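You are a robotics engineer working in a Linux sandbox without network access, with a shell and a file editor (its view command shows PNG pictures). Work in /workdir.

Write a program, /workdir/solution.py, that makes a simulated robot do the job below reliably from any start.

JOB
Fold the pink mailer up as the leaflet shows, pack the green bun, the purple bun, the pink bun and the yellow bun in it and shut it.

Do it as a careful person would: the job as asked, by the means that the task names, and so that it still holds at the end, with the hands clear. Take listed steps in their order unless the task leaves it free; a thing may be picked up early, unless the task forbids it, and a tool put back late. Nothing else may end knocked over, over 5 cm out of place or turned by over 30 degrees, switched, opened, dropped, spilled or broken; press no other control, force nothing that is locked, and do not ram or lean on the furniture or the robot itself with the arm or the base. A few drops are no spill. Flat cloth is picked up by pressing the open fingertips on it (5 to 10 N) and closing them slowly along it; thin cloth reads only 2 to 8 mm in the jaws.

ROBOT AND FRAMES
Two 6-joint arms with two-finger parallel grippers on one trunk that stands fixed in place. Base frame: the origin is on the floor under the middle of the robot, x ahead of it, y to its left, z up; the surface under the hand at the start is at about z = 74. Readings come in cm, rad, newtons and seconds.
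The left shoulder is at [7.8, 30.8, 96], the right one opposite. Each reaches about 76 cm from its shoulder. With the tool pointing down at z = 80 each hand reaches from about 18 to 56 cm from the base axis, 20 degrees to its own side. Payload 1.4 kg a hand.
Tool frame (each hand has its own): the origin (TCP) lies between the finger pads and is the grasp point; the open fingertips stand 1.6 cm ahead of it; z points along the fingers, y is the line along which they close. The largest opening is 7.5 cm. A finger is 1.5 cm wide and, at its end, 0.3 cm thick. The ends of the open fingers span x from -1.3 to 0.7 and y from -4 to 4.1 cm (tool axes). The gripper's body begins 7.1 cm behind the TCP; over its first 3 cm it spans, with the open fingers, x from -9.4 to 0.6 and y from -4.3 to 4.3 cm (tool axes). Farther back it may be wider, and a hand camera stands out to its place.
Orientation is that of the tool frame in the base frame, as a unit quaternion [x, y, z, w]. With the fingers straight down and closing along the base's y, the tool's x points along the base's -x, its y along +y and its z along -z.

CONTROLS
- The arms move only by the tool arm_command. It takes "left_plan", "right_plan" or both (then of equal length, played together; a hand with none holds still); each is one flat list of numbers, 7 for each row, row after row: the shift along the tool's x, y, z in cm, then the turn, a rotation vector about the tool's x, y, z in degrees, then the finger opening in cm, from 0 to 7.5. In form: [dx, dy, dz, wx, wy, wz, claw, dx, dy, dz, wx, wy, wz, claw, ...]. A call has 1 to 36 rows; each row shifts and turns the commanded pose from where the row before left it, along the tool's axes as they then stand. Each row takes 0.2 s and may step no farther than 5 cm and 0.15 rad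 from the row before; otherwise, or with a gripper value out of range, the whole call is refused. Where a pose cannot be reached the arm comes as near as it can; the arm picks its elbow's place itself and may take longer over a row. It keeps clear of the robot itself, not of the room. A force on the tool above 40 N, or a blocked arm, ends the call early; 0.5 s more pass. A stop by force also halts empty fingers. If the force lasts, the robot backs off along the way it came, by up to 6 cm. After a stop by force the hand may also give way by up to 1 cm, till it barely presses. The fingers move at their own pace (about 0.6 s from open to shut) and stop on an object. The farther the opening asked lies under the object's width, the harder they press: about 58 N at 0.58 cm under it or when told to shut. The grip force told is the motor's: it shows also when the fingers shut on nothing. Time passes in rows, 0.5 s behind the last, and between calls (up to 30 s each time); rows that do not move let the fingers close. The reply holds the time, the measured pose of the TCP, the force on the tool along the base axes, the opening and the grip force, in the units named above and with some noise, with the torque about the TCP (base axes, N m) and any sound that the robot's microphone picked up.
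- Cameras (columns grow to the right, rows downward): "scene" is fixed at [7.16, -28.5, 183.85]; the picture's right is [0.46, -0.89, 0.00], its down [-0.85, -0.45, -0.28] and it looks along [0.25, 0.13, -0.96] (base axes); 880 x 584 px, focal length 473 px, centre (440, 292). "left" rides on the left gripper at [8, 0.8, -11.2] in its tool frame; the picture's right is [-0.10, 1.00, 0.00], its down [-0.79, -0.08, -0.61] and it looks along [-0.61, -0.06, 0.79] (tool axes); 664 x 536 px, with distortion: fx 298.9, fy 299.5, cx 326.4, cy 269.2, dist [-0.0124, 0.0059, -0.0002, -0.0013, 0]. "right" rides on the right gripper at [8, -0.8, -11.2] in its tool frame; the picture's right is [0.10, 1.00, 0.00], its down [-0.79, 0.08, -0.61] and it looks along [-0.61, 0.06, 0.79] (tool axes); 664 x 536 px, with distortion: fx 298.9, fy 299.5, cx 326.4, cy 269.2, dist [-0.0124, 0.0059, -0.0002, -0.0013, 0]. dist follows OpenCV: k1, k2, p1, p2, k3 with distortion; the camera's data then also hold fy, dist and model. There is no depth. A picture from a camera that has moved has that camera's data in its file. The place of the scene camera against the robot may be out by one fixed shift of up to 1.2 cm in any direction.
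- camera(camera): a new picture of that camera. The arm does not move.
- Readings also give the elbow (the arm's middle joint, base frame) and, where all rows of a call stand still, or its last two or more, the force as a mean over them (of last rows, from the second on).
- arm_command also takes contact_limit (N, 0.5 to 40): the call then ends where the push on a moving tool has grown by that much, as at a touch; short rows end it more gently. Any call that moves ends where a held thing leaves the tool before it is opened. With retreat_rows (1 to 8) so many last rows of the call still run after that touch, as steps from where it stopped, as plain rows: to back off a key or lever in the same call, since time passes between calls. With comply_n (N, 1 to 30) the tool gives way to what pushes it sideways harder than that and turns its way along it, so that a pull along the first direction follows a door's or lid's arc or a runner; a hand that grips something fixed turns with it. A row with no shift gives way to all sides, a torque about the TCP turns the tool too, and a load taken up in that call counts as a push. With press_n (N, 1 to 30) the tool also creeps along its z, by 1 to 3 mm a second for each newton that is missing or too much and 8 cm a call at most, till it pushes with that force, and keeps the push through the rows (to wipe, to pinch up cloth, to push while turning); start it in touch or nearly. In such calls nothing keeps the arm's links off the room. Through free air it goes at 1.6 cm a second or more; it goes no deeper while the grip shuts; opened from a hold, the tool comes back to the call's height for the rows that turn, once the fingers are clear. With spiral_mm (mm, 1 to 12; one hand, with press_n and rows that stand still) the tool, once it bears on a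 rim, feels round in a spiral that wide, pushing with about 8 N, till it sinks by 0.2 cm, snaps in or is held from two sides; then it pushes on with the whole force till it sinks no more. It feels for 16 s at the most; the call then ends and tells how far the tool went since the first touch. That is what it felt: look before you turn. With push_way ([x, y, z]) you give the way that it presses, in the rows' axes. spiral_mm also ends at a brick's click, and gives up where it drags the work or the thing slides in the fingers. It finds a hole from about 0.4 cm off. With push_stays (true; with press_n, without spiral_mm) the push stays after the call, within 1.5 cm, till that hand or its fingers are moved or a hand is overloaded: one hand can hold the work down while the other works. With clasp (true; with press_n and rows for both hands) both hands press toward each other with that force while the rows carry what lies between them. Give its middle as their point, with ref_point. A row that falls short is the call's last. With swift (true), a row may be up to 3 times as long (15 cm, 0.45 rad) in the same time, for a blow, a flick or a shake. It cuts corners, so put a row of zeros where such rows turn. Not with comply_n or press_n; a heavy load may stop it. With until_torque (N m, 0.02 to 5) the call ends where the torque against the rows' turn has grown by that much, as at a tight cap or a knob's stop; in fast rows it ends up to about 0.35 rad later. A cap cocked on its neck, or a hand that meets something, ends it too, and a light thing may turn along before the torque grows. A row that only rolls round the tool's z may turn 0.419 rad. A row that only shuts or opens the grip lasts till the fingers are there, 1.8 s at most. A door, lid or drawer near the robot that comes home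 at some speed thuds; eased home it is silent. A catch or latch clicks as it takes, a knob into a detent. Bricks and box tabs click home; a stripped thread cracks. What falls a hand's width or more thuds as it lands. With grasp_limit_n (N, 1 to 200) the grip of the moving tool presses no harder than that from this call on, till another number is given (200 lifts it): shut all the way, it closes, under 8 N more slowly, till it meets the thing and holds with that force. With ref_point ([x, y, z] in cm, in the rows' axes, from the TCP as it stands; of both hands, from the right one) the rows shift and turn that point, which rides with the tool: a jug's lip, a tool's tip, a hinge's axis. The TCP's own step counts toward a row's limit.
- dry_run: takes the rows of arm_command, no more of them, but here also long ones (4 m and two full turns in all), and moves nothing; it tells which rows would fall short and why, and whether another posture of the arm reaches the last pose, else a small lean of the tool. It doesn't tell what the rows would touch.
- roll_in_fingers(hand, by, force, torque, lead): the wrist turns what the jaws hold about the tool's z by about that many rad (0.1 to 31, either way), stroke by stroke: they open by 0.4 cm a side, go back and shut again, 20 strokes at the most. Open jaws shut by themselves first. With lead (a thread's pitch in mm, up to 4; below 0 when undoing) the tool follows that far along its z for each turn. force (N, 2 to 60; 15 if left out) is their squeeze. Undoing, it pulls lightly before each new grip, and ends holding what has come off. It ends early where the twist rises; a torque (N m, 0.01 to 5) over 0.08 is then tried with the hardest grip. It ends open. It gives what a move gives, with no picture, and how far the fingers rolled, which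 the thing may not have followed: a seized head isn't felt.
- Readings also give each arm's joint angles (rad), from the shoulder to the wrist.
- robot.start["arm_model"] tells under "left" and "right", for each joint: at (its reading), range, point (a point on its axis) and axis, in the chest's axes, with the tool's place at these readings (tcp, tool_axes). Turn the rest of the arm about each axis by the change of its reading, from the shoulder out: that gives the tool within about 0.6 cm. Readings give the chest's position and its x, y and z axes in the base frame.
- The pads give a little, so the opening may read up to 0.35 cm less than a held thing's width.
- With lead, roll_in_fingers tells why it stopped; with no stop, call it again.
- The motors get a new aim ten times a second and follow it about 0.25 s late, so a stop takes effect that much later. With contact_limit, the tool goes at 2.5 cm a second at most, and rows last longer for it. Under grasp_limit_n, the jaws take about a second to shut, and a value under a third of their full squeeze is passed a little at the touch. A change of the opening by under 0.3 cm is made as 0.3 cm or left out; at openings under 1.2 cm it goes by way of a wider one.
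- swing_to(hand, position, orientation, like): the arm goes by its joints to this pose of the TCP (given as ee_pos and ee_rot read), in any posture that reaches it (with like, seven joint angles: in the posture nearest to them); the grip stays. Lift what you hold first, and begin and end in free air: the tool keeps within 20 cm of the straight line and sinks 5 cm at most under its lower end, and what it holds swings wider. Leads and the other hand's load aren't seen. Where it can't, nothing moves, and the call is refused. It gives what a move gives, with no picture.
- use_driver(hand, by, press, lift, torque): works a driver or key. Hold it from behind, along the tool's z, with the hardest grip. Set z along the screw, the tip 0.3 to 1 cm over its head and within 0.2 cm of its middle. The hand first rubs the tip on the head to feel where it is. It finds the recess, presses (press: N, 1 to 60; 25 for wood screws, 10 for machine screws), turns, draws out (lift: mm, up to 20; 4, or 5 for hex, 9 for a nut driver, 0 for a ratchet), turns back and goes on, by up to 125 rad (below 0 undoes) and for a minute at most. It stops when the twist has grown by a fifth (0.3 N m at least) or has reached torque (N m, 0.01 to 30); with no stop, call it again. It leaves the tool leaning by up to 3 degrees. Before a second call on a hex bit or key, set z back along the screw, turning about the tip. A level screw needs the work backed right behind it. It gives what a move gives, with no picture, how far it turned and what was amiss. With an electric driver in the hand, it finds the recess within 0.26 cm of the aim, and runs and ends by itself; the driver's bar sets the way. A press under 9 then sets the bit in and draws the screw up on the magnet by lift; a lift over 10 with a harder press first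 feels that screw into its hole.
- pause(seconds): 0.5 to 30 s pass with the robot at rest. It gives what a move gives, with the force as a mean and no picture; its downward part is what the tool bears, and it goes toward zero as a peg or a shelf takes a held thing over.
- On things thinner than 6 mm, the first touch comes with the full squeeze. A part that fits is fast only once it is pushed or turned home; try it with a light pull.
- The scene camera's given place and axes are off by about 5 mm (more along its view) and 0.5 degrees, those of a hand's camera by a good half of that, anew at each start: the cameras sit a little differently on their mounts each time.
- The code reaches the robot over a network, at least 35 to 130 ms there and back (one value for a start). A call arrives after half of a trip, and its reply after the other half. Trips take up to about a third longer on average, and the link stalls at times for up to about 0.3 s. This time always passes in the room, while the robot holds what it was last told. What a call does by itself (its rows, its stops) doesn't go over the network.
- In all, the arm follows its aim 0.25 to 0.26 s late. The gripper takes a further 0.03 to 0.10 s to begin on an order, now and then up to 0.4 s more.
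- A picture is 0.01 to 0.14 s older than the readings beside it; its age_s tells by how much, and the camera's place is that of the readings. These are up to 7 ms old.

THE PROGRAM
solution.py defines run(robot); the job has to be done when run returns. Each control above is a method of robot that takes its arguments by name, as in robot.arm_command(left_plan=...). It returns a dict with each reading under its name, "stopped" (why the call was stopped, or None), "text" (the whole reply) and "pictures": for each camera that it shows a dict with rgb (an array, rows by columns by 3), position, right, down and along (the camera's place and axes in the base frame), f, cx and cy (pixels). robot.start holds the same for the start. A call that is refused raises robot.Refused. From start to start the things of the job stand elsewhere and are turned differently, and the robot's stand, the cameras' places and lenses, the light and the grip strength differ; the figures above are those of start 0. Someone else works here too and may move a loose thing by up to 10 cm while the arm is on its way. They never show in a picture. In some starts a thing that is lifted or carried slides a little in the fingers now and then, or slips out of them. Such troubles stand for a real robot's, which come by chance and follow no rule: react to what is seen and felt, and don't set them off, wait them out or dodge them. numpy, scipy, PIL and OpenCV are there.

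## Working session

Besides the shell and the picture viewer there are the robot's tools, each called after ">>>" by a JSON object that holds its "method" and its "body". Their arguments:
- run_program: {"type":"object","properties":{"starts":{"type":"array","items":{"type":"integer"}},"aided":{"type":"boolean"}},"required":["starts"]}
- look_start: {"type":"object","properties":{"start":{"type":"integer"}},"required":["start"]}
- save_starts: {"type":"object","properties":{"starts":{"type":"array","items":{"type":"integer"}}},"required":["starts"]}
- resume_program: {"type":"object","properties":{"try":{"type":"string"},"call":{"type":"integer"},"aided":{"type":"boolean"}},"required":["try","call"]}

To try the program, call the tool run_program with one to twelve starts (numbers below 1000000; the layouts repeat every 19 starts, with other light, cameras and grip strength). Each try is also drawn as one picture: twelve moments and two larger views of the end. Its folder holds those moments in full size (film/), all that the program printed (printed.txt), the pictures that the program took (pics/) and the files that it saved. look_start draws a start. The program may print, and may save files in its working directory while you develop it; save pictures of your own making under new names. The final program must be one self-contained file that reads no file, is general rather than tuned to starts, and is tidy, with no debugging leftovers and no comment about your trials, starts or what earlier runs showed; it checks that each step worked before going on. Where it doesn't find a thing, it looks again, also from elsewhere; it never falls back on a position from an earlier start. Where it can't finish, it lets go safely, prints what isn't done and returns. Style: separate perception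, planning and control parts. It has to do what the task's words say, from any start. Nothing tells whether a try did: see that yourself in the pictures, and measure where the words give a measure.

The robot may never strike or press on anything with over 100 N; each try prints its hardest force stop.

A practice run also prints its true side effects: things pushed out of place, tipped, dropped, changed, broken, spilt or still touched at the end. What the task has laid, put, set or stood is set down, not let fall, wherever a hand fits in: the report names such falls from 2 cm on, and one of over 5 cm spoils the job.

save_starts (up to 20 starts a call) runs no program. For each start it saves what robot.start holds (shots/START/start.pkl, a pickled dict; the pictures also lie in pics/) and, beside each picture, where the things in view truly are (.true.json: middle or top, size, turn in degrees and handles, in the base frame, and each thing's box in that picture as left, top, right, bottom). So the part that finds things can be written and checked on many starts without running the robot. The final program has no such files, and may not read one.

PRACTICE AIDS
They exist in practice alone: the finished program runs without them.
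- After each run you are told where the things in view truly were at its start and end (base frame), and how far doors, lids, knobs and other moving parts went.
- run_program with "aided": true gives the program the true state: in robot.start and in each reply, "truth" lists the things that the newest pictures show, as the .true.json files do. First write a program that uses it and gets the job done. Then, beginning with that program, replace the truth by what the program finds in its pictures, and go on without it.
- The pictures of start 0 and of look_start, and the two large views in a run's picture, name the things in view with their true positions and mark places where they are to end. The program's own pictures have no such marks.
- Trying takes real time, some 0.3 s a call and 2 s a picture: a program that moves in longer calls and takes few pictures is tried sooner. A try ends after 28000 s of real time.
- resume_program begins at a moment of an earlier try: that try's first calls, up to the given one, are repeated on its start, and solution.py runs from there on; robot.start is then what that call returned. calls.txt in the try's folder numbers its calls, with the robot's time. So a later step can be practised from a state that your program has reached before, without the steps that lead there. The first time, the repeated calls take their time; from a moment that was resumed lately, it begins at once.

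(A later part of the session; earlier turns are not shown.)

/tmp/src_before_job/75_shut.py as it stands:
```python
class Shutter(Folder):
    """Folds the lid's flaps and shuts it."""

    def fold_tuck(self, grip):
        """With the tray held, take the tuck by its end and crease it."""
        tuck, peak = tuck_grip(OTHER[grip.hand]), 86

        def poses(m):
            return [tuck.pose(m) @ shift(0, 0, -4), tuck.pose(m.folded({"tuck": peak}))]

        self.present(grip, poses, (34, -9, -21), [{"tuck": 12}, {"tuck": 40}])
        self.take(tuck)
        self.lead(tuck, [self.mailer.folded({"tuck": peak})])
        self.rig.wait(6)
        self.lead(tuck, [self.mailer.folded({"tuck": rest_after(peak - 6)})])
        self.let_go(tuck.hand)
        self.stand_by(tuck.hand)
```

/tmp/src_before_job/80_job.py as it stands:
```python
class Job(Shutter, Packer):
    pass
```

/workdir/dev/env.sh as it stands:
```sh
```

```bash
cd /workdir/dev; cat env.sh build.sh lg.sh; cat src/37_plan.py
```

```text
#!/bin/bash
# usage: build.sh exp.py  -> dev solution with an experiment tail
cd /workdir/dev; cat src/[0-8]*.py devtail.py $1 > /workdir/solution.py; cat src/[0-8]*.py devtail.py > /workdir/dev/sol.py; python3 -m py_compile /workdir/solution.py
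#!/bin/bash
# usage: lg.sh runprefix [from-regex] [to-regex]
d=${1:+$(ls -d /workdir/runs/$1* | tail -1)}; d=${d:-$(ls -d /workdir/runs/* | tail -1)}; echo $d
grep -v '^cal' $d/log.txt | awk -v a="${2:-.}" -v b="${3:-NEVERNEVER}" 'p&&$0~b{exit} $0~a{p=1} p' | sed -E 's/ (rbe|rfe|riw|row|rwt|lbe|lfe|liw|low|lwt|lo|lt|li|ro|rt|ri)=(8[6-9]|9[0-3])[0-9.]*//g; s/ [a-z]+=-?[01]\.[0-9]//g; s/np.float64\(([-0-9]*\.[0-9][0-9])[0-9]*\)/\1/g; s/ r [-0-9.]+ [-0-9.]+ [-0-9.]+ F/ F/' | cut -c1-${W:-200}
# ======================================================================== planning: holds and places

def rest_after(peak):
    """The angle to which a crease springs back after it has been held at this one."""
    return 0.625 * (peak - 6)


def between(a, b, count):
    """States of the mailer from just after a up to b."""
    return [Mailer(blend(a.pose, b.pose, s), {n: a.angles[n] + s * (b.angles[n] - a.angles[n]) for n in SHAPES})
            for s in np.arange(1, count + 1) / count]


def mirrored(hand, x, y, yaw):
    """A place on the table that is given for the right hand."""
    return on_table(x, -SIDE[hand] * y, -SIDE[hand] * yaw)


class Grip:
    """A hand's hold on both faces of a flap, given on the flat blank for the right hand."""

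    def __init__(self, hand, panel, point, way, camera_way):
        flip = np.array([1, -SIDE[hand], 1])
        self.hand, self.panel = hand, panel
        self.local = place(flip * (*point, CARD / 2), aim(flip * (*way, 0), flip * (*camera_way, 0)))

    def pose(self, mailer):
        return mailer.frame(self.panel) @ self.local


def ear_grip(hand, wall, slant=38, high=4.25, out=3.5):
    """From the side, slanting down toward the wall's crease, with the camera on that crease's side."""
    x = 1 if wall == "back" else -1
    return Grip(hand, "%s %s ear" % (hand, wall), (x * (HALF_DEPTH + high), -12.5 - out), (-x * sind(slant), cosd(slant)), (-x, 0))


def scoop_grip(hand):
    """On a back ear that has only just left the table."""
    return ear_grip(hand, "back", 20, 3.25, 3.2)


def wall_grip(hand, slant=10, along=9.3):
    """From above on the front wall, toward the hand's own end."""
    return Grip(hand, "front", (-HALF_DEPTH - 4.9, -along), (cosd(slant), sind(slant)), (0, -1))


def wing_grip(hand, slant=42):
    """From the side, slanting down, with the camera below."""
    return Grip(hand, hand + " wing", (17.4, -15.4), (-sind(slant), cosd(slant)), (-1, 0))


def tuck_grip(hand, slant=65):
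    """From the side, slanting down, with the camera above."""
    return Grip(hand, "tuck", (25.6, -9.4), (-cosd(slant), sind(slant)), (0, 1))


def upright(hand, roll=0, forward=0, inward=0):
    """Tool pointing down, rolled so that its camera goes outward, with its tip leaning forward and inward."""
    s = SIDE[hand]
    return turn("x", -s * inward) @ turn("y", -forward) @ aim((0, 0, -1), (-cosd(roll), s * sind(roll), 0))


class World:
    """What is known of the things on the table, and how well a move would fit among them."""
    AMPLE = 1.5

    def __init__(self, cal):
        self.cal = cal
        self.mailer = None
        self.leaflet = np.zeros((0, 3))
        self.table_edge, self.table_sides = 26.0, dict.fromkeys(HANDS, 54.0)
        self.buns = {}

    def things(self, without=()):
        return np.vstack([self.leaflet] + [apply(pose, BUN_DOTS) for name, pose in self.buns.items() if name not in without])

    def arm(self, hand, pose, width):
        q = self.cal[hand].joints_for(pose)
        return None if q is None else whole_arm_balls(self.cal[hand].frames(q), width)

    def hand_score(self, hand, mailer, pose, width=0.0, other_arm=None, touching=False, without=()):
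        """About the least room (cm) that the arm has; ten degrees to a joint's end count as one cm."""
        q = self.cal[hand].joints_for(pose)
        margin = joint_margin(q)
        if margin < -10:
            return margin / 10
        card = mailer.dots(without)
        card = card[apply(inverse(pose), card)[:, 2] < (-1.5 if touching else -0.5)]
        gaps = Room(self.cal[hand], np.vstack([card, self.things(without)]), other_arm).gaps(q, width)
        gaps["hand"] += 1.0
        gaps["table"] += 2.0 if touching else 0.5
        return min(self.AMPLE, margin / 10, *gaps.values())

    def best_pose(self, hand, poses, width, other_arm, touching=False):
        """The first of the poses that has the most room, after its score."""
        scored = [(self.hand_score(hand, self.mailer, pose, width, other_arm, touching) - 0.01 * i, pose) for i, pose in enumerate(poses)]
        return max(scored, key=lambda found: found[0])

    def reach_score(self, hand, mailer, poses, other_arm=None):
        """The same for a hand whose room at the mailer itself doesn't depend on where that stands."""
        card, room, scores = mailer.dots()[::3], Room(self.cal[hand], self.things(), other_arm), [self.AMPLE]
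        for pose in poses:
            q = self.cal[hand].joints_for(pose)
            scores.append(joint_margin(q) / 10)
            if scores[-1] > -1:
                gaps = dict(room.gaps(q, 2.0), table=self.AMPLE)
                scores += [*gaps.values(), gap_to_balls(*arm_balls(self.cal[hand].frames(q)), card)]
        return min(scores)

    def stand_score(self, mailer):
        """The least room (cm) between the mailer and the other things or the table's edge."""
        dots = mailer.dots()[::2]
        base = apply(mailer.pose, DOTS["base"][:4])
        near = cKDTree(self.things()).query(dots, distance_upper_bound=4)[0].min() - 1.0
        near = min(near, Solid([np.vstack([self.leaflet, self.leaflet - (0, 0, 20)])]).distance(dots).min() - 1.0)
        return min(self.AMPLE, near, PLATE.distance(dots).min(), base[:, 0].min() - self.table_edge + 1.5)

    def best_stand(self, hand, wish, score):
        """The place near the wished one (given for the right hand) that `score` likes best."""
        def rated(change):
            return score(mirrored(hand, *(np.array(wish) + change))) - 0.02 * np.linalg.norm(change * (1, 0.7, 0.4))

        change = np.zeros(3)
        for step in (4.0, 2.0, 2.0, 1.0, 1.0):
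            steps = [np.array(s) * (1, 2, 3) * step for s in itertools.product((0, -1, 1), repeat=3) if np.abs(s).sum() < 3]
            change = max((change + s for s in steps), key=rated)
        note("stand", np.array(wish), np.array(wish) + change, "%.2f" % score(mirrored(hand, *(np.array(wish) + change))))  # DEV
        return mirrored(hand, *(np.array(wish) + change))

    def held_score(self, grip, states, approach=0.0):
        """Room for a hand that holds a flap through these states, and for its way to the first."""
        wing = [grip.hand + " wing"] * ("back" in grip.panel)
        scores = [min(self.hand_score(grip.hand, m, grip.pose(m), without=wing), self.stand_score(m)) for m in states]
        if approach:
            scores.append(self.hand_score(grip.hand, states[0], grip.pose(states[0]) @ shift(0, 0, -approach), 3.0))
        return min(scores)


POKE_WIDTH, POKE_LEAN, SCOOP_ANGLE, SCOOP_WIDTH = 5.0, 8.0, 48.0, 2.4


def poke_pose(hand, mailer, out, height):
    """The outer finger's tip beside the back ear's end, `out` from the ear's crease."""
    s = SIDE[hand]
    return mailer.pose @ place((7.9, s * (12.5 + out), height), upright(hand, inward=POKE_LEAN), (0, s * (POKE_WIDTH / 2 + PAD), TIP))


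def scoop_poses(grip, mailer):
    """Beside the raised ear, and with the ear between the fingers."""
    pose = grip.pose(mailer.folded({grip.panel: SCOOP_ANGLE}))
    return shift(*mailer.pose[:3, :3] @ (0, 4 * SIDE[grip.hand], 0)) @ pose, pose


def pressing_poses(hand, mailer, spots, rolls=(0, 40, 90, -40)):
    """The fingertips on the flat card."""
    for (x, y), roll, forward in itertools.product(spots, rolls, (0, 18)):
        if roll == 0 or forward == 0:
            yield mailer.pose @ place((x, y, CARD), upright(hand, roll, forward), (0.65 * (forward > 0), 0, TIP))


def plan_scoop(world, hand):
    """The room that this hand has for scooping its back ear up, and the pose in which the other holds the blank meanwhile."""
    mailer, helper = world.mailer, OTHER[hand]
    beside, around = scoop_poses(scoop_grip(hand), mailer)
    poses = (poke_pose(hand, mailer, 5.5, 2.5), poke_pose(hand, mailer, 5.5, 0), shift(0, 0, 2) @ beside, around)
    room = min(world.hand_score(hand, mailer, pose, POKE_WIDTH, touching=True) for pose in poses)
    score, hold = world.best_pose(helper, pressing_poses(helper, mailer, [(7.9, y * SIDE[helper]) for y in (7, 3)]), 4.0,
                                  world.arm(hand, poke_pose(hand, mailer, 3, 0), 5.0), touching=True)
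    return min(room, score) + 0.01 * SIDE[hand] * yaw_of(mailer.pose), hand, hold


def lift_states(grip, mailer, peak):
    return [mailer.folded({"back": a, grip.panel: SCOOP_ANGLE - a / 5}) for a in (0, peak / 2, peak)]


def crease_states(grip, mailer, peak):
    """On the way to a deep fold the held ear is bent back a little, which keeps the hand off the table."""
    wall = HINGES[grip.panel][0]
    return [mailer.folded({wall: a, grip.panel: -14 * np.clip((a - peak + 40) / 40, 0, 1)}) for a in (90, peak - 32, peak - 16, peak)]


PUSHES = {"back ear": ((7.15, 15.7), (104, 50), (50, 50)), "front ear": ((-7.15, 15.7), (55, 58), (70, 47)),
          "wing": ((16.6, 15.6), (100, 45), (45, 40))}
SHUT_TIPS = block((-1.3, 0.65), (-0.47, 0.47), [TIP])


def handed(hand, pose):
    """A pose that is given for the right hand, mirrored for the left."""
    flip = np.diag([1, -SIDE[hand], 1, 1])
    return flip @ pose @ flip


def touch_pose(frame, spot, attitude, lead):
    """The shut fingertips against a panel's outer face, at a spot given on the flat blank, or by `lead` beyond."""
    attitude, middle = shift(*-attitude[:3, 3]) @ attitude, SHUT_TIPS.mean(0)
    ahead = (apply(attitude, SHUT_TIPS - middle) @ frame[:3, 2]).max()
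    return place(apply(frame, (*spot, lead - ahead)), attitude, middle)


def push_pose(hand, mailer, kind, angle, lead=0.0):
    """On an ear or a wing that is folded by this angle. The table gives the spot, and the tool's heading and slope at first and last."""
    flap, share = hand + " " + kind, np.clip(angle / 150, 0, 1)
    (x, y), first, last = PUSHES[kind]
    heading, slope = (1 - share, share) @ np.array([first, last])
    attitude = handed(hand, turn("z", heading) @ aim((cosd(slope), 0, -sind(slope)), (0, 0, -1)) @ turn("z", 108))
    return touch_pose(mailer.folded({flap: angle}).frame(flap), (x, SIDE[hand] * y), mailer.pose @ attitude, lead)


ON_LID, ON_TUCK, OFF_MIDDLE = 3.1, 3.8, 2.0


def backstop_pose(hand, mailer, lead=0.0):
    """The shut fingertips against the back wall, from the hand's own side."""
    attitude = handed(hand, turn("z", 108) @ aim((cosd(23), 0, -sind(23)), (0, 0, -1)) @ turn("z", 96))
    return touch_pose(mailer.frame("back"), (HALF_DEPTH + 4.8, (OFF_MIDDLE - 0.5) * SIDE[hand]), mailer.pose @ attitude, lead)


def ridge_point(mailer, lid, tuck, beyond):
    """A point on the outer face of the tuck, `beyond` its crease, or on the lid for a distance below 0."""
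    state = Mailer(np.eye(4), dict(mailer.angles, lid=lid, tuck=tuck))
    return apply(state.frame("tuck" if beyond > 0 else "lid"), (21.41 + beyond, 0, 0))


def ridge_tip(hand, beyond, opening):
    """The edge of the front fingertip in the tool's frame, or of the rear one for a distance below 0."""
    return -0.3, -np.sign(beyond) * SIDE[hand] * (opening / 2 + PAD), TIP


def ridge_row(hand, mailer, lid, tuck, beyond, lean, opening):
    """The fingers astride the tuck's crease: the front tip is on that point of the tuck, or the rear one on the lid."""
    point = ridge_point(mailer, lid, tuck, beyond) - (0, SIDE[hand] * OFF_MIDDLE, 0)
    return mailer.pose @ place(point, upright(hand, 90, lean), ridge_tip(hand, beyond, opening)), opening


def wedge_row(hand, mailer, lid, tuck, clear=0.0):
    """The front tip on the tuck, and the rear one so much clear of the lid."""
    span = ridge_point(mailer, lid, tuck, -ON_LID) + clear * np.array([cosd(lid), 0, sind(lid)]) - ridge_point(mailer, lid, tuck, ON_TUCK)
    return ridge_row(hand, mailer, lid, tuck, ON_TUCK, np.degrees(np.arctan2(span[2], span[0])), np.linalg.norm(span) - 2 * PAD)


def closing_rows(hand, mailer):
    """The way that shuts the lid: (pose, opening, the fingertip that steers: 1 for the front one, -1 for the rear one, 0 for none)."""
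    rows = [(*ridge_row(hand, mailer, lid, tuck, ON_TUCK, lean, 6.5), 1) for lid, tuck, lean in ((0, 42, 10), (5, 52, 6), (14, 63, 2), (21, 74, -2))]
    rows += [(*wedge_row(hand, mailer, *row), 1) for row in ((25, 82, 1.0), (28, 88, 0.8), (30, 94, 0.5), (32, 100, 0.2), (33, 105, 0))]
    rows += [(*wedge_row(hand, mailer, *row), -1) for row in ((35, 110), (40, 112), (46, 113), (52, 113), (58, 113))]
    return rows + [(*ridge_row(hand, mailer, lid, 0, -ON_LID, lean, opening), -1 * (lid < 85)) for lid, lean, opening in
                   ((63, 35, 3.7), (68, 32, 3.7), (73, 22, 3.9), (78, 10, 4.2), (84, 4, 4.4), (89, 0, 4.4), (93, 0, 4.4))]


def end_state(hand, mailer, outer, rolled):
    """The mailer with one end's outer wall raised and its inner wall rolled over by so much in all."""
    return mailer.folded({hand + " outer": outer, hand + " top": rolled / 2, hand + " inner": rolled / 2})


def end_push_row(hand, mailer, outer, rolled, reach, lean, along=-0.5):
    """The shut fingertips under the inner wall, `reach` beyond its crease."""
    s = SIDE[hand]
    point = apply(inverse(mailer.pose) @ end_state(hand, mailer, outer, rolled).frame(hand + " inner"), (along, s * (19.8 + reach), 0))
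    return mailer.pose @ place(point, upright(hand, 0, 28, lean), (-0.3, -s * 0.47, TIP)), 0.0


def roll_row(hand, mailer, outer, rolled, reach, along=-0.5):
    """One fingertip on the inner wall, `reach` beyond its crease, and the other on the outer wall."""
    s = SIDE[hand]
    inner = apply(inverse(mailer.pose) @ end_state(hand, mailer, outer, rolled).frame(hand + " inner"), (along, s * (19.8 + reach), 0))
    low = min(4.3, inner[2])
    inward, up = HALF_LENGTH + CARD / 2 + low * cosd(outer) - s * inner[1], inner[2] - low
    lean = np.degrees(np.arctan2(up, inward))
    span = np.hypot(inward, up) - 0.4 * sind(lean)
    return mailer.pose @ place(inner, upright(hand, 0, 28, lean), (-0.3, -s * (span / 2 + 0.3 * sind(lean)), TIP)), span


ROLL = ((82, 40, 4.4), (84, 55, 4.4), (85, 75, 4.4), (85, 95, 4.4), (85, 110, 4.5), (85, 125, 4.7), (86, 140, 5.0), (87, 155, 5.3),
        (88, 162, 5.3))


def seat_pose(hand, mailer, height):
    """The shut fingertips over the top of a rolled end wall."""
    return mailer.pose @ place((0, SIDE[hand] * 12.3, height), upright(hand, 0, 28), (0.65, 0, TIP))


def watch_poses(hand, point):
    """Places from which the hand's camera has the point well in view."""
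    for around, height, far in itertools.product((50, 70, 30, 90), (24, 30), (20, 14)):
        way = np.array([cosd(around), -SIDE[hand] * sind(around), 0])
        yield place(point - far * way + (0, 0, height), aim(0.45 * way + (0, 0, -1), -way))
```

```bash
cd /workdir/dev; cat src/40_control.py src/80_job.py devtail.py x_full.py
```

```text
# ======================================================================== control

class Rig:
    """Both arms, driven by true poses in the base frame."""
    ROWS_PER_CALL = 36

    def __init__(self, robot):
        self.robot = robot
        self.state = robot.start
        self.aim = {h: self.read(h) for h in HANDS}
        self.opening = {h: float(min(7.5, self.width(h))) for h in HANDS}
        self.cal = {h: Calibration(h, inverse(self.read(h)) @ View(h, robot.start["pictures"][h]).told) for h in HANDS}
        self.trim = {h: np.zeros(3) for h in HANDS}
        self.card_colour = {}
        self.scene_pose = None

    def read(self, hand):
        pose = shift(*self.state[hand + "_ee_pos"])
        pose[:3, :3] = Rotation.from_quat(self.state[hand + "_ee_rot"]).as_matrix()
        return pose

    def at(self, hand):
        """Where the tool truly is."""
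        return self.cal[hand].true(self.read(hand))

    def goal(self, hand):
        """Where the tool is meant to be: its aim, less the trim that makes up for the soft joints."""
        return shift(*-self.trim[hand]) @ self.cal[hand].true(self.aim[hand])

    def lag(self, hand):
        """How far the tool is held off its goal."""
        return self.at(hand)[:3, 3] - self.goal(hand)[:3, 3]

    def force(self, hand):
        return np.array(self.state.get(hand + "_mean force", self.state[hand + "_ft_force"]), float)

    def width(self, hand):
        return float(self.state[hand + "_width"])

    def heard(self, sound):
        return any(line.startswith("heard") and sound in line for line in self.state["text"].splitlines())

    def look(self, camera):
        view = View(camera, self.robot.camera(camera=camera)["pictures"][camera])
        if camera in HANDS:
            cal = self.cal[camera]
            view.read = view.told @ inverse(cal.nominal_mount)
            view.pose = cal.true(view.read) @ cal.mount()
        elif self.scene_pose is not None:
            view.pose = self.scene_pose
        if camera in self.card_colour:
            view.classify(self.card_colour[camera])
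        return view

    def rows(self, hand, poses, opening=None, step=3.0, swing=7.0, rest=0):
        """Rows (pose, opening) through the given poses, at most `step` cm and `swing` degrees each."""
        opening = self.opening[hand] if opening is None else opening
        last, rows = self.goal(hand), []
        for pose in [poses] if isinstance(poses, np.ndarray) else poses:
            change = untwist(inverse(last) @ pose)
            count = max(1, int(np.ceil(max(np.linalg.norm(change[:3]) / step, np.linalg.norm(change[3:]) / swing) - 0.01)))
            rows += [(blend(last, pose, (i + 1) / count), opening) for i in range(count)]
            last = pose
        return rows + [(last, opening)] * rest

    def route_rows(self, hand, way, opening):
        """Rows along a route: long ones in the open and short ones near things."""
        poses = [self.cal[hand].frames(q)[-1] for q, _ in way]
        costs = [0.0]
        for a, b, (_, gap) in zip(poses, poses[1:], way[1:]):
            change = untwist(inverse(a) @ b)
            pace = float(np.clip(0.35 + 0.25 * gap, 0.35, 1.0))
            costs.append(costs[-1] + 1e-6 + max(np.linalg.norm(change[:3]) / 4.4, np.linalg.norm(change[3:]) / 7.8) / pace)
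        joints = np.array([q for q, _ in way])
        stops = np.linspace(0, costs[-1], int(costs[-1]) + 2)[1:]
        joints = np.stack([np.interp(stops, costs, column) for column in joints.T], 1)
        return self.rows(hand, [self.cal[hand].frames(q)[-1] for q in joints], opening, step=4.8, swing=8.4)

    def play(self, plans, holding=True, **options):
        """Play rows for one or both hands. A stop is a setback, but not that of a hand that isn't meant to hold."""
        count = max(len(rows) for rows in plans.values())
        left = {hand: rows + rows[-1:] * (count - len(rows)) for hand, rows in plans.items()}
        while any(left.values()):
            call, aims = {}, {}
            for hand, rows in left.items():
                flat, last = [], self.aim[hand]
                for pose, self.opening[hand] in rows[:self.ROWS_PER_CALL]:
                    step = untwist(inverse(last) @ self.cal[hand].read_for(shift(*self.trim[hand]) @ pose))
                    step = np.round(step / max(1, np.linalg.norm(step[:3]) / 4.95, np.linalg.norm(step[3:]) / 8.55), 4)
                    flat += [*map(float, step), round(float(np.clip(self.opening[hand], 0, 7.5)), 3)]
                    last = last @ twist(step)
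                call[hand + "_plan"], aims[hand] = flat, last
            self.state, played = self.robot.arm_command(**call, **options), self.ROWS_PER_CALL
            self.aim.update(aims)
            for hand in HANDS:
                fell_short = hand + " hand out of reach" in self.state["text"]
                if fell_short or (self.state["stopped"] and hand in plans):
                    miss, self.aim[hand] = np.linalg.norm((self.aim[hand] - self.read(hand))[:3, 3]), self.read(hand)
                    if fell_short and miss > 2.0 and not self.state["stopped"]:
                        raise Setback("the %s hand fell short" % hand)
            if self.state["stopped"]:
                row = re.search(r"stopped in row (\d+).*left the tool", self.state["text"])
                if holding or not row:
                    raise Setback("the arm was stopped: %s" % self.state["stopped"])
                played = max(1, int(row.group(1)) - 1)
            left = {hand: rows[played:] for hand, rows in left.items()}

    def retrim(self, hand, axes=(0, 0, 1)):
        """In free air: from the next move on, aim off by as much as the tool now lags along these axes."""
        self.trim[hand] = np.clip(self.trim[hand] - self.lag(hand), -1.5, 1.5) * axes

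    def settle(self, hand, within=0.15):
        """In free air: trim the aim till the tool is at its goal."""
        pose = self.goal(hand)
        for _ in range(3):
            if np.linalg.norm(self.lag(hand)) > within:
                self.retrim(hand, (1, 1, 1))
                self.move(hand, pose)

    def move(self, hand, poses, opening=None, step=3.0, swing=7.0, rest=0, **options):
        self.play({hand: self.rows(hand, poses, opening, step, swing, rest)}, **options)

    def nudge(self, hand, by, **options):
        self.move(hand, shift(*by) @ self.goal(hand), **options)

    def insist(self, hand, pose, most=1.5):
        """Lead the goal beyond the pose till the soft arm is there in spite of what pushes it back."""
        for _ in range(3):
            miss = pose[:3, 3] - self.at(hand)[:3, 3]
            lead = self.goal(hand)[:3, 3] + miss - pose[:3, 3]
            if np.linalg.norm(miss) < 0.15:
                return
            self.move(hand, shift(*lead * min(1, most / np.linalg.norm(lead))) @ pose)

    def blended(self, hand, rows, step=1.0, swing=5.0):
        """Short rows through the given ones (pose, opening), with the opening changing evenly on the way."""
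        fine, (last, width) = [], (self.goal(hand), self.opening[hand])
        for pose, opening in rows:
            change = untwist(inverse(last) @ pose)
            count = int(max(np.linalg.norm(change[:3]) / step, np.linalg.norm(change[3:]) / swing, abs(opening - width) / step)) + 1
            fine += [(blend(last, pose, s), width + s * (opening - width)) for s in np.arange(1, count + 1) / count]
            last, width = pose, opening
        return fine

    def follow(self, hand, rows, step=1.0, swing=5.0):
        self.play({hand: self.blended(hand, rows, step, swing)}, holding=False)

    def wait(self, seconds):
        self.state = self.robot.pause(seconds=seconds)

    def touch_down(self, hand, pose):
        """Go down onto what is expected at this pose. Returns how much higher it was met."""
        for depth in (0.5, 0.9, 1.3):
            self.move(hand, [shift(0, 0, 0.4) @ pose, shift(0, 0, -depth) @ pose][depth > 0.5:], step=1.5, rest=1)
            if self.lag(hand)[2] > 0.25:
                return self.at(hand)[2, 3] - pose[2, 3]
        raise Setback("the fingers met nothing to bear on")


class Job(Packer, Shutter, EndFolder):
    TRIES = 4

    def prepare(self):
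        self.survey()
        self.calibrate()

    def steps(self):
        """What is to be done, the method that does it with its arguments, and the creases that it works on."""
        ears = ["%s %s ear" % (side, wall) for side in HANDS for wall in ("back", "front")]
        yield "find the mailer", self.prepare, (), None
        yield "clear the table", self.clear_table, (), []
        yield "raise the front and back walls", self.raise_walls, (), ["back", "front"] + ears
        for ear in ears:
            yield "fold the %s in" % ear, self.fold_ear, ear.split()[:2], [ear, "back", "front"]
        for side in HANDS[::-1]:
            yield "raise the %s end" % side, self.raise_end, [side], [side + " outer"]
        for side in HANDS:
            yield "lock the %s end" % side, self.lock_end, [side], [side + " outer", side + " top", side + " inner"]
        for colour in BUN_PLACES:
            yield "pack the %s bun" % colour, self.pack, [colour], []
        for side in HANDS[::-1]:
            yield "fold the %s wing" % side, self.fold_wing, [side], [side + " wing"]
        yield "fold the tuck", self.fold_tuck, ["left"], ["tuck"]
        yield "shut the lid", self.shut_lid, ["left"], ["lid", "tuck"]

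    def hands_off(self):
        """Set down or let go of whatever the hands hold, and draw them back a little."""
        for hand in HANDS:
            if hand in self.loads and 3.8 < self.rig.width(hand) < 5.3:
                self.put_aside(hand)
            elif hand not in self.idle:
                self.loads.pop(hand, None)
                width = self.rig.width(hand)
                self.let_go(hand, width + 1.5 * (width > 0.08))

    def recover(self, creases):
        """Take the hands out of the way and find out how things stand."""
        self.hands_off()
        if creases is not None:
            self.mailer = self.mailer.folded({"base": 0})
            scans = [(name, np.arange(0, 105, 4.0)) for name in creases if name not in self.mailer.locked()]
            self.observe(["scene", *self.idle], scans)
            for hand in HANDS:
                self.stand_by(hand)
            self.observe(CAMERAS, scans)

    def persist(self, what, method, arguments, creases):
        for attempt in range(self.TRIES):
            try:
                note("##", what, attempt)  # DEV
                if attempt:
                    self.recover(creases)
                method(*arguments)
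                save(self, what.replace("the ", "").replace(" ", "_"))  # DEV
                return
            except (Setback, self.rig.robot.Refused) as setback:
                trace()  # DEV
                print("could not %s: %s" % (what, setback))
        raise Unfinished(what)

    def finish(self):
        try:
            self.hands_off()
            for hand in HANDS:
                self.park(hand)
        except (Setback, self.rig.robot.Refused) as setback:
            print("the hands could not be parked: %s" % setback)

    def run(self, first=0):
        steps = list(self.steps())[first:]
        try:
            while steps:
                self.persist(*steps[0])
                del steps[0]
        except Unfinished:
            print("not done: " + "; ".join(step[0] for step in steps))
        if self.mailer:
            self.finish()


# ---------------------------------------------------------------- development aids
import pickle, os, time, json
np.set_printoptions(precision=2, suppress=True, linewidth=220)
def note(*a):
    with open('log.txt', 'a') as f: f.write(' '.join('%.2f' % x if isinstance(x, float) else str(x) for x in a) + '\n')
def views_px(v, cal, tips):
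    l = apply(inverse(cal.mount()), FINGERTIPS); return ((tips - l[:, :2] / l[:, 2:]) * v.f).ravel()
class Spy:
    def __init__(s, robot, n=0):
        s.r = robot; s.n = n; s.start = robot.start; s.Refused = robot.Refused; s.truth = {}; s.now = []; s.t = 0; s.see(robot.start)
    def see(s, r):
        if r.get('truth'):
            s.now = r['truth']
            for t in r['truth']: s.truth[t['name']] = t
        s.t = r.get('t', s.t)
    def __getattr__(s, k):
        f = getattr(s.r, k)
        def call(**kw):
            r = f(**kw); s.n += 1; s.see(r)
            if k not in ('camera', 'dry_run'):
                extra = [l[:170] for l in r['text'].split('\n') if not l.startswith(('t:', 'left_', 'right_', 'chest', 'left joints allow', 'right joints allow', 'stops so far'))]
                if extra: note('  !! call', s.n, extra)
            return r
        return call
def ang(job):
    spy = job.rig.robot; ab = lambda n: ''.join(x[0] for x in n.replace('pink mailer ', '').split())
    m = spy.truth.get('pink mailer')
    if m is None: return ''
    return '(%.1f %.1f %.0f%s) ' % (m['centre'][0], m['centre'][1], (m['yaw'] + 180) % 180 - 90, ' tilt%d' % m['tilt'] if m['tilt'] else '') + ' '.join('%s=%.1f' % (ab(t['name']), t['now']) for t in sorted(spy.now, key=lambda t: t['name']) if abs(t.get('now', 0)) > 0.7)
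def pose3(p): return '%.2f %.2f %.1f'%(p[0,3],p[1,3],yaw_of(p))
def abbr(n): return ''.join(x[0] for x in n.split())
def show(job, h, tag='', spot=(0, 0, 0)):
    rig = job.rig; Fi = inverse(job.mailer.pose); p = apply(Fi @ rig.at(h), spot); c = apply(Fi @ rig.goal(h), spot); f = Fi[:3, :3] @ rig.force(h)
    r = Fi[:3,:3] @ rig.goal(h)[:3,:3] @ untwist(inverse(rig.goal(h)) @ rig.at(h))[3:]
    note('t%d #%d'%(rig.robot.t,rig.robot.n), tag, h[0], 'p %.1f %.1f %.1f' % tuple(p), 'e %.2f %.2f %.2f' % tuple(p - c), 'r %.1f %.1f %.1f'%tuple(r), 'F %.0f %.0f %.0f' % tuple(f), '|', ang(job))
def report(job, views, fit):
    m=fit.mailer; spy=job.rig.robot
    note('t%d #%d see'%(spy.t,spy.n), ''.join(v.name[0] for v in views), pose3(m.pose), 'moved', untwist(inverse(job.mailer.pose)@m.pose)[[0,1,5]], 'share %.2f/%d'%fit.share(), ' '.join('%s=%.0f'%(abbr(n),a) for n,a in m.angles.items() if abs(a)>2.5), '|', ang(job))
    for v,c in zip(views,fit.cameras):
        told=v.pose; v.pose=c; o=Outline(v,m); s=o.support(); cov=o.covered(); v.pose=told; im=v.rgb[...,::-1].copy()
        for p,ss,cc in zip(o.pixels,s,cov):
            cv2.circle(im,tuple(int(x) for x in np.round(p*16)),18,(160,160,160) if cc else (0,200,0) if ss>0.5 else (255,0,0) if ss>0.2 else (0,0,255),-1,cv2.LINE_AA,4)
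        cv2.imwrite('fit_%03d_%s.jpg'%(spy.n,v.name),im)
    pickle.dump((job.mailer,m,[(v.name,v.pose,v.lens,v.dist,cv2.imencode('.png',v.rgb)[1],job.rig.card_colour[v.name]) for v in views],tang(job)),open('obs_%03d.pkl'%spy.n,'wb'))
def true_buns(job):
    for n,t in job.rig.robot.truth.items():
        if n.endswith(' bun'): job.world.buns[n.split()[0]]=on_table(t['centre'][0],t['centre'][1],t['yaw'])
def guarded(f):
    def run(robot):
        try: f(robot)
        except Exception:
            import traceback; note(traceback.format_exc())
    return run
def save(job, name):
    spy = job.rig.robot; job.rig.robot = None
    pickle.dump((job.__dict__, spy.n), open('ck_%s.pkl' % name, 'wb')); job.rig.robot = spy
    note('== checkpoint', name, 'call', spy.n, 't', float(spy.t), ang(job))
class _U(pickle.Unpickler):
    def find_class(s, m, n): return globals()[n] if n in globals() and not m.startswith(('numpy', 'scipy', 'builtins')) else super().find_class(m, n)
def load(robot, run, name):
    d, n = _U(open('/workdir/runs/%s/ck_%s.pkl' % (run, name), 'rb')).load()
    job = Job.__new__(Job); job.__dict__.update(d); job.rig.robot = Spy(robot, n); job.mailer = Mailer(job.mailer.pose, job.mailer.angles)
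    if not hasattr(job.world,'table_sides'): job.world.table_sides={h:58 for h in HANDS}
    if not hasattr(job.rig,'trim'): job.rig.trim={h:np.zeros(3) for h in HANDS}
    for k,v in dict(idle=set(),grips={},loads={},packed=[]).items(): job.__dict__.setdefault(k,v)
    return job
TN = {'front': 'front wall', 'back': 'back wall', 'lid': 'lid', 'tuck': 'tuck flap'}
for _s in HANDS: TN.update({_s+' front ear': _s+' front ear', _s+' back ear': _s+' back ear', _s+' wing': _s+' lid wing', _s+' outer': _s+' outer wall', _s+' top': _s+' wall top', _s+' inner': _s+' inner wall'})
def tang(job):
    tr = job.rig.robot.truth
    return {k: float(tr['pink mailer '+v]['now']) for k, v in TN.items() if 'pink mailer '+v in tr}
import sys, types
_m = types.ModuleType('solmod'); sys.modules['solmod'] = _m
for _k, _v in list(globals().items()):
    if isinstance(_v, type) and _v.__module__ == __name__: _v.__module__ = 'solmod'; setattr(_m, _k, _v)
def margin(job,h,p):
    q=job.rig.cal[h].joints_for(p)
    return -99 if q is None else np.degrees(np.minimum(q-JOINT_LOW,JOINT_HIGH-q).min())
def resync(job, robot, n):
    rig=job.rig; rig.state=robot.start; rig.robot.n=n
    for h in HANDS: rig.aim[h]=rig.read(h); rig.opening[h]=0.0 if rig.width(h)<0.7 else min(7.5,rig.width(h))
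def buntruth(job, colour=''):
    tr=job.rig.robot.truth; m=tr.get('pink mailer')
    if m is None: return
    M=on_table(m['centre'][0],m['centre'][1],(m['yaw']+180)%180-90)
    for t in job.rig.robot.now:
        if t['name'].endswith(colour+' bun') and 'goal' not in t['name']: note('   ',t['name'],t['centre'],'in box',apply(inverse(M),t['centre']),'yaw %.0f'%((t['yaw']-m['yaw']+45)%90-45),'tilt',t['tilt'])
def trace():
    import traceback; e=sys.exc_info()[1]; note('XX',repr(e),' '.join('%s:%d'%(x.name,x.lineno) for x in traceback.extract_tb(e.__traceback__)[1:]))
def step_no(job,what): return [i for i,s in enumerate(job.steps()) if what in s[0]][0]
@guarded
def run(robot):
    Job(Spy(robot)).run()
```

```bash
cd /workdir/dev; cat src/20_mailer.py src/70_pack.py src/75_shut.py
```

```text
# ======================================================================== model of the mailer
# The mailer's frame: origin on the table under the base's middle, x toward the lid, y to the left.

CARD = 0.3
HALF_DEPTH = 5.15
HALF_LENGTH = 12.84
WALL = 6.28
HALF_OUTLINE = np.array([
    (27.05, 0), (27.05, 9.23), (26.86, 10.0), (26.42, 10.63), (25.76, 11.06), (25.01, 11.25), (21.41, 11.25),
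    (21.41, 11.75), (20.74, 11.76), (18.85, 17.1), (15.9, 17.1), (14.19, 15.87), (12.77, 14.44), (11.97, 13.07),
    (11.69, 11.8), (11.44, 11.8), (11.44, 12.55), (11.23, 12.55), (11.08, 14.77), (9.64, 17.25), (5.88, 17.25),
    (5.48, 16.87), (5.47, 12.55), (5.28, 12.55), (5.3, 19.19), (4.88, 19.19), (4.88, 19.82), (4.58, 25.94),
    (1.06, 25.94), (0.85, 26.2), (-0.85, 26.2), (-1.06, 25.94), (-4.58, 25.94), (-4.88, 19.82), (-4.88, 19.19),
    (-5.3, 19.19), (-5.28, 12.55), (-5.47, 12.55), (-5.48, 16.87), (-5.88, 17.25), (-9.64, 17.25),
    (-11.08, 14.77), (-11.23, 12.55), (-11.42, 12.55), (-11.42, 1.09), (-10.95, 0.99), (-10.65, 0.76),
    (-10.43, 0.45), (-10.33, 0)])
OUTLINE = np.vstack([HALF_OUTLINE, HALF_OUTLINE[-2:0:-1] * (1, -1)])
SLOTS = [np.array([(-1.08, 11.98), (1.08, 11.98), (1.08, 12.42), (-1.08, 12.42)]) * (1, s) for s in (1, -1)]


class FlatBlank:
    """Signed distance (below 0 inside) to the outline of the flat blank."""
    DOTS, ORIGIN = 20, np.array([30.0, 40.0])

    def __init__(self):
        solid = np.zeros((80 * self.DOTS, 80 * self.DOTS), np.uint8)
        for polygon, value in [(OUTLINE, 1)] + [(slot, 0) for slot in SLOTS]:
            corners = np.round((polygon + self.ORIGIN)[:, ::-1] * self.DOTS * 16).astype(np.int32)
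            cv2.fillPoly(solid, [corners], value, shift=4)
        inside, outside = (cv2.distanceTransform(m, cv2.DIST_L2, cv2.DIST_MASK_PRECISE) for m in (solid, 1 - solid))
        self.field = np.where(solid, 1 - inside, outside) / self.DOTS

    def distance(self, points):
        cells = (np.asarray(points)[..., :2] + self.ORIGIN) * self.DOTS
        return map_coordinates(self.field, [cells[..., 0], cells[..., 1]], order=1, mode="nearest")


BLANK = FlatBlank()


def _panels():
    """Each panel's outline, and its hinge: parent, the way it lies out when flat, how far out its crease is."""
    def whole(half):
        return np.vstack([half, np.array(half)[::-1] * (1, -1)])

    rim = HALF_OUTLINE
    shapes = {"base": whole([(5.15, HALF_LENGTH), (-5.15, HALF_LENGTH)]),
              "front": whole([(-5.15, 12.5), (-11.42, 12.5), *rim[-5:-1]]),
              "back": whole([(11.43, 12.5), (5.15, 12.5)]),
              "lid": whole([(21.41, 11.7), (11.43, 11.7)]),
              "tuck": whole(rim[1:7])}
    hinges = {"front": ("base", (-1, 0), HALF_DEPTH), "back": ("base", (1, 0), HALF_DEPTH),
              "lid": ("back", (1, 0), 11.43), "tuck": ("lid", (1, 0), 21.41)}
    for side, s in SIDE.items():
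        for name, parent, far, shape in (
                ("front ear", "front", 12.5, rim[17:23] * (-1, 1)), ("back ear", "back", 12.5, rim[17:23]),
                ("wing", "lid", 11.7, rim[8:15]),
                ("outer", "base", HALF_LENGTH, [(5.3, HALF_LENGTH), (5.3, 19.14), (-5.3, 19.14), (-5.3, HALF_LENGTH)]),
                ("top", side + " outer", 19.14, [(4.88, 19.14), (4.88, 19.8), (-4.88, 19.8), (-4.88, 19.14)]),
                ("inner", side + " top", 19.8, rim[26:34])):
            shapes[side + " " + name] = np.array(shape) * (1, s)
            hinges[side + " " + name] = (parent, (0, s), far)
    return shapes, hinges


SHAPES, HINGES = _panels()


def along_rim(polygon, spacing):
    """Evenly spread points on a polygon's sides, with the direction of the side at each."""
    points, ways = [], []
    for a, b in zip(polygon, np.roll(polygon, -1, axis=0)):
        count = max(1, int(round(np.linalg.norm(b - a) / spacing)))
        points += [a + (b - a) * (i + 0.5) / count for i in range(count)]
        ways += [unit(b - a)] * count
    return np.array(points), np.array(ways)


def _dots(polygon):
    low, high = polygon.min(0), polygon.max(0)
    grid = [(x, y) for x in np.arange(low[0] + 0.6, high[0], 1.2) for y in np.arange(low[1] + 0.6, high[1], 1.2)
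            if cv2.pointPolygonTest(polygon.astype(np.float32), (x, y), False) > 0]
    flat = np.vstack([polygon, along_rim(polygon, 0.7)[0], np.reshape(grid, (-1, 2))])
    return np.c_[flat, np.full(len(flat), CARD / 2)]


DOTS = {name: _dots(polygon) for name, polygon in SHAPES.items()}


def crease(name, angle):
    """How a panel is moved against its parent when it is folded by this angle."""
    _, (x, y), far = HINGES[name]
    centre = np.array([x * far, y * far, CARD / 2])
    m = spin(0, np.radians(y * angle)) if y else spin(1, np.radians(-x * angle))
    m[:3, 3] = centre - m[:3, :3] @ centre
    return m


def lineage(name):
    """A panel and all those by which it hangs on the base."""
    return [name] + (lineage(HINGES[name][0]) if name in HINGES else [])


class Mailer:
    """Where the mailer stands and how far each crease is folded. The base's angle is its tilt about the back crease."""

    def __init__(self, pose, angles=None):
        self.pose = pose
        self.angles = dict(dict.fromkeys(SHAPES, 0.0), **(angles or {}))
        self._frames = {"base": pose @ shift(HALF_DEPTH, 0, 0) @ turn("y", self.angles["base"]) @ shift(-HALF_DEPTH, 0, 0)}

    def folded(self, changes):
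        return Mailer(self.pose, dict(self.angles, **changes))

    def moved(self, pose):
        return Mailer(pose, self.angles)

    def locked(self):
        """The panels of the ends that are rolled over, and the walls that they hold."""
        ends = tuple(side for side in HANDS if self.angles[side + " top"] + self.angles[side + " inner"] > 170)
        return [name for name in SHAPES if name.startswith(ends) and not name.endswith("wing")] + ["front", "back"] * bool(ends)

    def frame(self, name):
        """Takes a panel's points from the flat blank to the base frame."""
        if name not in self._frames:
            self._frames[name] = self.frame(HINGES[name][0]) @ crease(name, self.angles[name])
        return self._frames[name]

    def frames(self):
        return np.array([self.frame(name) for name in SHAPES])

    def dots(self, without=()):
        """Points all over the card."""
        return np.vstack([apply(self.frame(name), DOTS[name]) for name in SHAPES if name not in without])


BUN, BUN_HEIGHT = 4.8, 4.0
BUN_DOTS = block(np.linspace(-BUN / 2, BUN / 2, 5), np.linspace(-BUN / 2, BUN / 2, 5), np.linspace(0.3, BUN_HEIGHT, 4))


class Packer(Hands):
    """Moves the buns."""
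    SOFT_GRIP = 3.5

    def __init__(self, robot):
        super().__init__(robot)
        self.loads, self.packed = {}, []

    def missing_buns(self):
        return [c for c in BUN_PLACES if c not in (*self.world.buns, *self.packed, *(colour for colour, _ in self.loads.values()))]

    def spot_buns(self, camera):
        found = BunFinder(self.rig.look(camera)).buns()
        note("spotted", camera, {c: pose3(p) + " %.2f" % s for c, (p, s) in found.items()})  # DEV
        self.world.buns.update({colour: found[colour][0] for colour in self.missing_buns() if colour in found})

    def find_buns(self):
        """Look for the buns whose places aren't known: with the cameras as they stand, then from all over the table."""
        for camera in CAMERAS[::-1]:
            if self.missing_buns():
                self.spot_buns(camera)
        for hand, pose in lookouts():
            if self.missing_buns() and self.world.hand_score(hand, self.mailer, pose, 3.0) > 0.5:
                self.go(hand, pose)
                self.spot_buns(hand)
                if self.missing_buns():
                    self.spot_buns("scene")
                self.stand_by(hand)
        if self.missing_buns():
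            raise Setback("the %s bun was not found" % self.missing_buns()[0])

    def sight_bun(self, hand, colour):
        """Correct a bun's place from the hand's camera."""
        finder = BunFinder(self.rig.look(hand))
        guess = self.world.buns.pop(colour)
        pose, score = finder.fit(guess, 3.0)
        note("sight", colour, pose3(pose), "%.2f" % score, finder.colour_at(pose), untwist(inverse(guess) @ pose)[[0, 1, 5]])  # DEV
        if score < 0.45 or finder.colour_at(pose) != colour:
            raise Setback("the %s bun is not where it was" % colour)
        self.world.buns[colour] = pose

    def pick_bun(self, hand, colour, heading, lean):
        rig, buns, grip = self.rig, self.world.buns, bun_grip(hand, heading, lean)
        self.go(hand, buns[colour] @ bun_look(hand, heading, lean), 7.5)
        self.sight_bun(hand, colour)
        pose = within_reach(self.world, hand, buns[colour] @ grip)
        rig.move(hand, shift(0, 0, 1) @ pose @ shift(0, 0, -5), step=2.5)
        rig.retrim(hand)
        rig.move(hand, pose, step=1.5)
        rig.settle(hand, 0.2)
        rig.look(hand)  # DEV
        rig.move(hand, pose, 0.0, rest=8, grasp_limit_n=self.SOFT_GRIP)
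        show(self, hand, "bun w %.2f f %.1f" % (rig.width(hand), rig.state[hand + "_grasp_force"]))  # DEV
        buntruth(self, colour)  # DEV
        del buns[colour]
        self.loads[hand] = colour, lean
        rig.move(hand, shift(0, 0, 2.5) @ pose @ shift(0, 0, -max(lean - 30, 0) / 25), step=1.0, rest=2)
        self.check_load(hand)

    def check_load(self, hand):
        if not 3.8 < self.rig.width(hand) < 5.3:
            raise Setback("the %s bun is not in the hand" % self.loads.pop(hand)[0])

    def set_bun_down(self, hand, pose, spare):
        """Lower the held bun till the tool is at this pose, open the fingers by so much and draw back."""
        rig = self.rig
        rig.move(hand, shift(0, 0, 0.6) @ pose, step=1.0)
        rig.settle(hand)
        rig.move(hand, shift(0, 0, -0.2) @ pose, step=0.4)
        rig.look(hand)  # DEV
        show(self, hand, "set w %.2f" % rig.width(hand))  # DEV
        self.check_load(hand)
        rig.move(hand, rig.goal(hand), rig.width(hand) + spare, rest=3, holding=False)
        del self.loads[hand]
        rig.move(hand, pose @ shift(0, 0, -7), step=1.5, holding=False)

    def put_aside(self, hand):
        """Set the held bun down at the side of the table."""
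        self.check_load(hand)
        colour, lean = self.loads[hand]
        spot = best_siding(self.world, hand, colour, lean, self.rig.at(hand))
        pose = spot @ bun_grip(hand, 0, lean)
        self.go(hand, shift(0, 0, 2.5) @ pose, load=3.4)
        self.set_bun_down(hand, pose, 2.5)
        self.world.buns[colour] = spot
        self.rig.look(hand)  # DEV
        buntruth(self, colour)  # DEV

    def clear_table(self):
        """Set aside the buns that are in the way of the folding, or too far off to be packed from where they are."""
        world = self.world
        self.find_buns()
        waiting = [colour for colour, bun in world.buns.items() if in_the_way(bun) or best_pick(world, colour, PACK_LEANS)[0] < 0.5]
        while waiting:
            (score, heading, lean), colour = max((best_pick(world, colour, TABLE_LEANS), colour) for colour in waiting)
            note("pick", colour, score, heading, lean)  # DEV
            hand = hand_for(world.buns[colour])
            self.pick_bun(hand, colour, heading, lean)
            self.put_aside(hand)
            self.park(hand)
            waiting.remove(colour)

    def centre_tray(self):
        """Bring the tray to where each bun that is left can be put in."""
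        def poses(hand):
            colours = [colour for colour, bun in self.world.buns.items() if hand_for(bun) == hand]
            return lambda m: [pose for colour in colours for pose in packing_poses(hand, m, colour, 10)[::2]]

        holder = next(iter(self.grips), OTHER[hand_for(self.mailer.pose)])
        self.present(self.steady(holder), poses(OTHER[holder]), (33, 0, 0), staying=False, own_poses=poses(holder))

    def pack(self, colour):
        rig, world = self.rig, self.world
        self.find_buns()
        if colour in self.packed:
            return
        hand = hand_for(world.buns[colour])
        score, heading, lean = best_pick(world, colour, PACK_LEANS)
        if score < 0:
            self.pick_bun(hand, colour, *best_pick(world, colour, TABLE_LEANS)[1:])
            self.put_aside(hand)
            score, heading, lean = best_pick(world, colour, PACK_LEANS)
        note("pick", colour, score, heading, lean)  # DEV
        if self.grips or world.reach_score(hand, self.mailer, packing_poses(hand, self.mailer, colour, lean)) < 0.3:
            self.centre_tray()
        self.pick_bun(hand, colour, heading, lean)
        over, low, there = packing_poses(hand, self.mailer, colour, lean)
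        self.go(hand, over, load=3.4)
        rig.settle(hand)
        rig.look(hand)  # DEV
        self.check_load(hand)
        rig.move(hand, low, step=1.0)
        self.set_bun_down(hand, there, 0.9)
        self.packed.append(colour)
        self.stand_by(hand)
        self.observe([hand])
        buntruth(self, colour)  # DEV


class Shutter(WallFolder):
    """Folds the lid's flaps and shuts it."""
    LID_HOLD = (25, 5.5)

    def fold_wing(self, side):
        wing = side + " wing"
        if self.mailer.angles[wing] < 83:
            self.push_flap(self.steady(OTHER[side], *self.LID_HOLD), "wing", (34, 0, 6), 153)
        self.expect(wing, 83)

    def fold_tuck(self, hand):
        """With the tray held, take the tuck by its end and crease it."""
        tuck, peak = tuck_grip(hand), 86
        if self.mailer.angles["tuck"] < 32:
            self.present(self.steady(OTHER[hand], *self.LID_HOLD),
                         lambda m: [tuck.pose(m) @ shift(0, 0, -4), tuck.pose(m.folded({"tuck": peak}))],
                         (34, -9, -21), [{"tuck": 12}, {"tuck": 40}])
            self.take(tuck)
            self.lead(tuck, [self.mailer.folded({"tuck": peak})])
            self.rig.wait(6)
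            self.lead(tuck, [self.mailer.folded({"tuck": rest_after(peak - 6)})])
            self.let_go(hand)
            self.stand_by(hand)
            self.observe([hand, "scene"], [("tuck", np.arange(0, 70, 3.0))])
        self.expect("tuck", 32)

    def set_backstop(self, hand):
        rig = self.rig
        self.go(hand, backstop_pose(hand, self.mailer, -1.5), 0.0)
        rig.move(hand, backstop_pose(hand, self.mailer, -0.4), step=1)
        rig.settle(hand)
        rig.move(hand, backstop_pose(hand, self.mailer, 0.1))

    def press_lid(self, hand):
        """Steer the tuck in between the fingers and press the lid down. Both aims are led on as the arms yield."""
        rig, other = self.rig, OTHER[hand]
        rows = closing_rows(hand, self.mailer)
        self.go(hand, shift(0, 0, 1.5) @ rows[0][0], 6.5)
        rig.settle(hand)
        stop, backstop, extra = rig.at(other)[:3, 3], rig.goal(other), {h: np.zeros(3) for h in HANDS}
        for pose, opening, steering in rows:
            rig.play({hand: rig.blended(hand, [(shift(*extra[hand]) @ pose, opening)], step=0.7),
                      other: rig.rows(other, shift(*extra[other]) @ backstop)}, holding=False)
            yielded = (rig.at(other)[:3, 3] - stop) * (1, 1, 0)
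            extra[other] -= yielded
            if steering:
                wanted = apply(pose, ridge_tip(hand, steering, opening)) + yielded * (steering > 0)
                extra[hand] += wanted - apply(rig.at(hand), ridge_tip(hand, steering, rig.width(hand)))
                extra[hand] *= min(1.0, 2.5 / np.linalg.norm(extra[hand]))
            rig.look(hand)  # DEV
            show(self, hand, "lid w %.1f yield %s extra %s" % (rig.width(hand), yielded, extra[hand]))  # DEV
        rig.wait(8)
        rig.nudge(hand, (0, 0, 9), holding=False)

    def shut_lid(self, hand):
        other = OTHER[hand]
        if self.mailer.angles["lid"] < 85:
            self.present(self.steady(other, *self.LID_HOLD), lambda m: [row[0] for row in closing_rows(hand, m)[::4]], (32, 14, 0),
                         staying=False, own_poses=lambda m: [backstop_pose(other, m, lead) for lead in (-1.5, 0)])
            self.set_backstop(other)
            self.press_lid(hand)
            self.rig.move(other, backstop_pose(other, self.mailer, -2.0), step=1)
            self.mailer = self.mailer.folded({"lid": 90, "tuck": 90})
            self.stand_by(hand)
            self.stand_by(other)
            self.rig.wait(10)
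            self.observe(CAMERAS, [("lid", np.arange(30, 95, 3.0))])
        self.expect("lid", 85)
```

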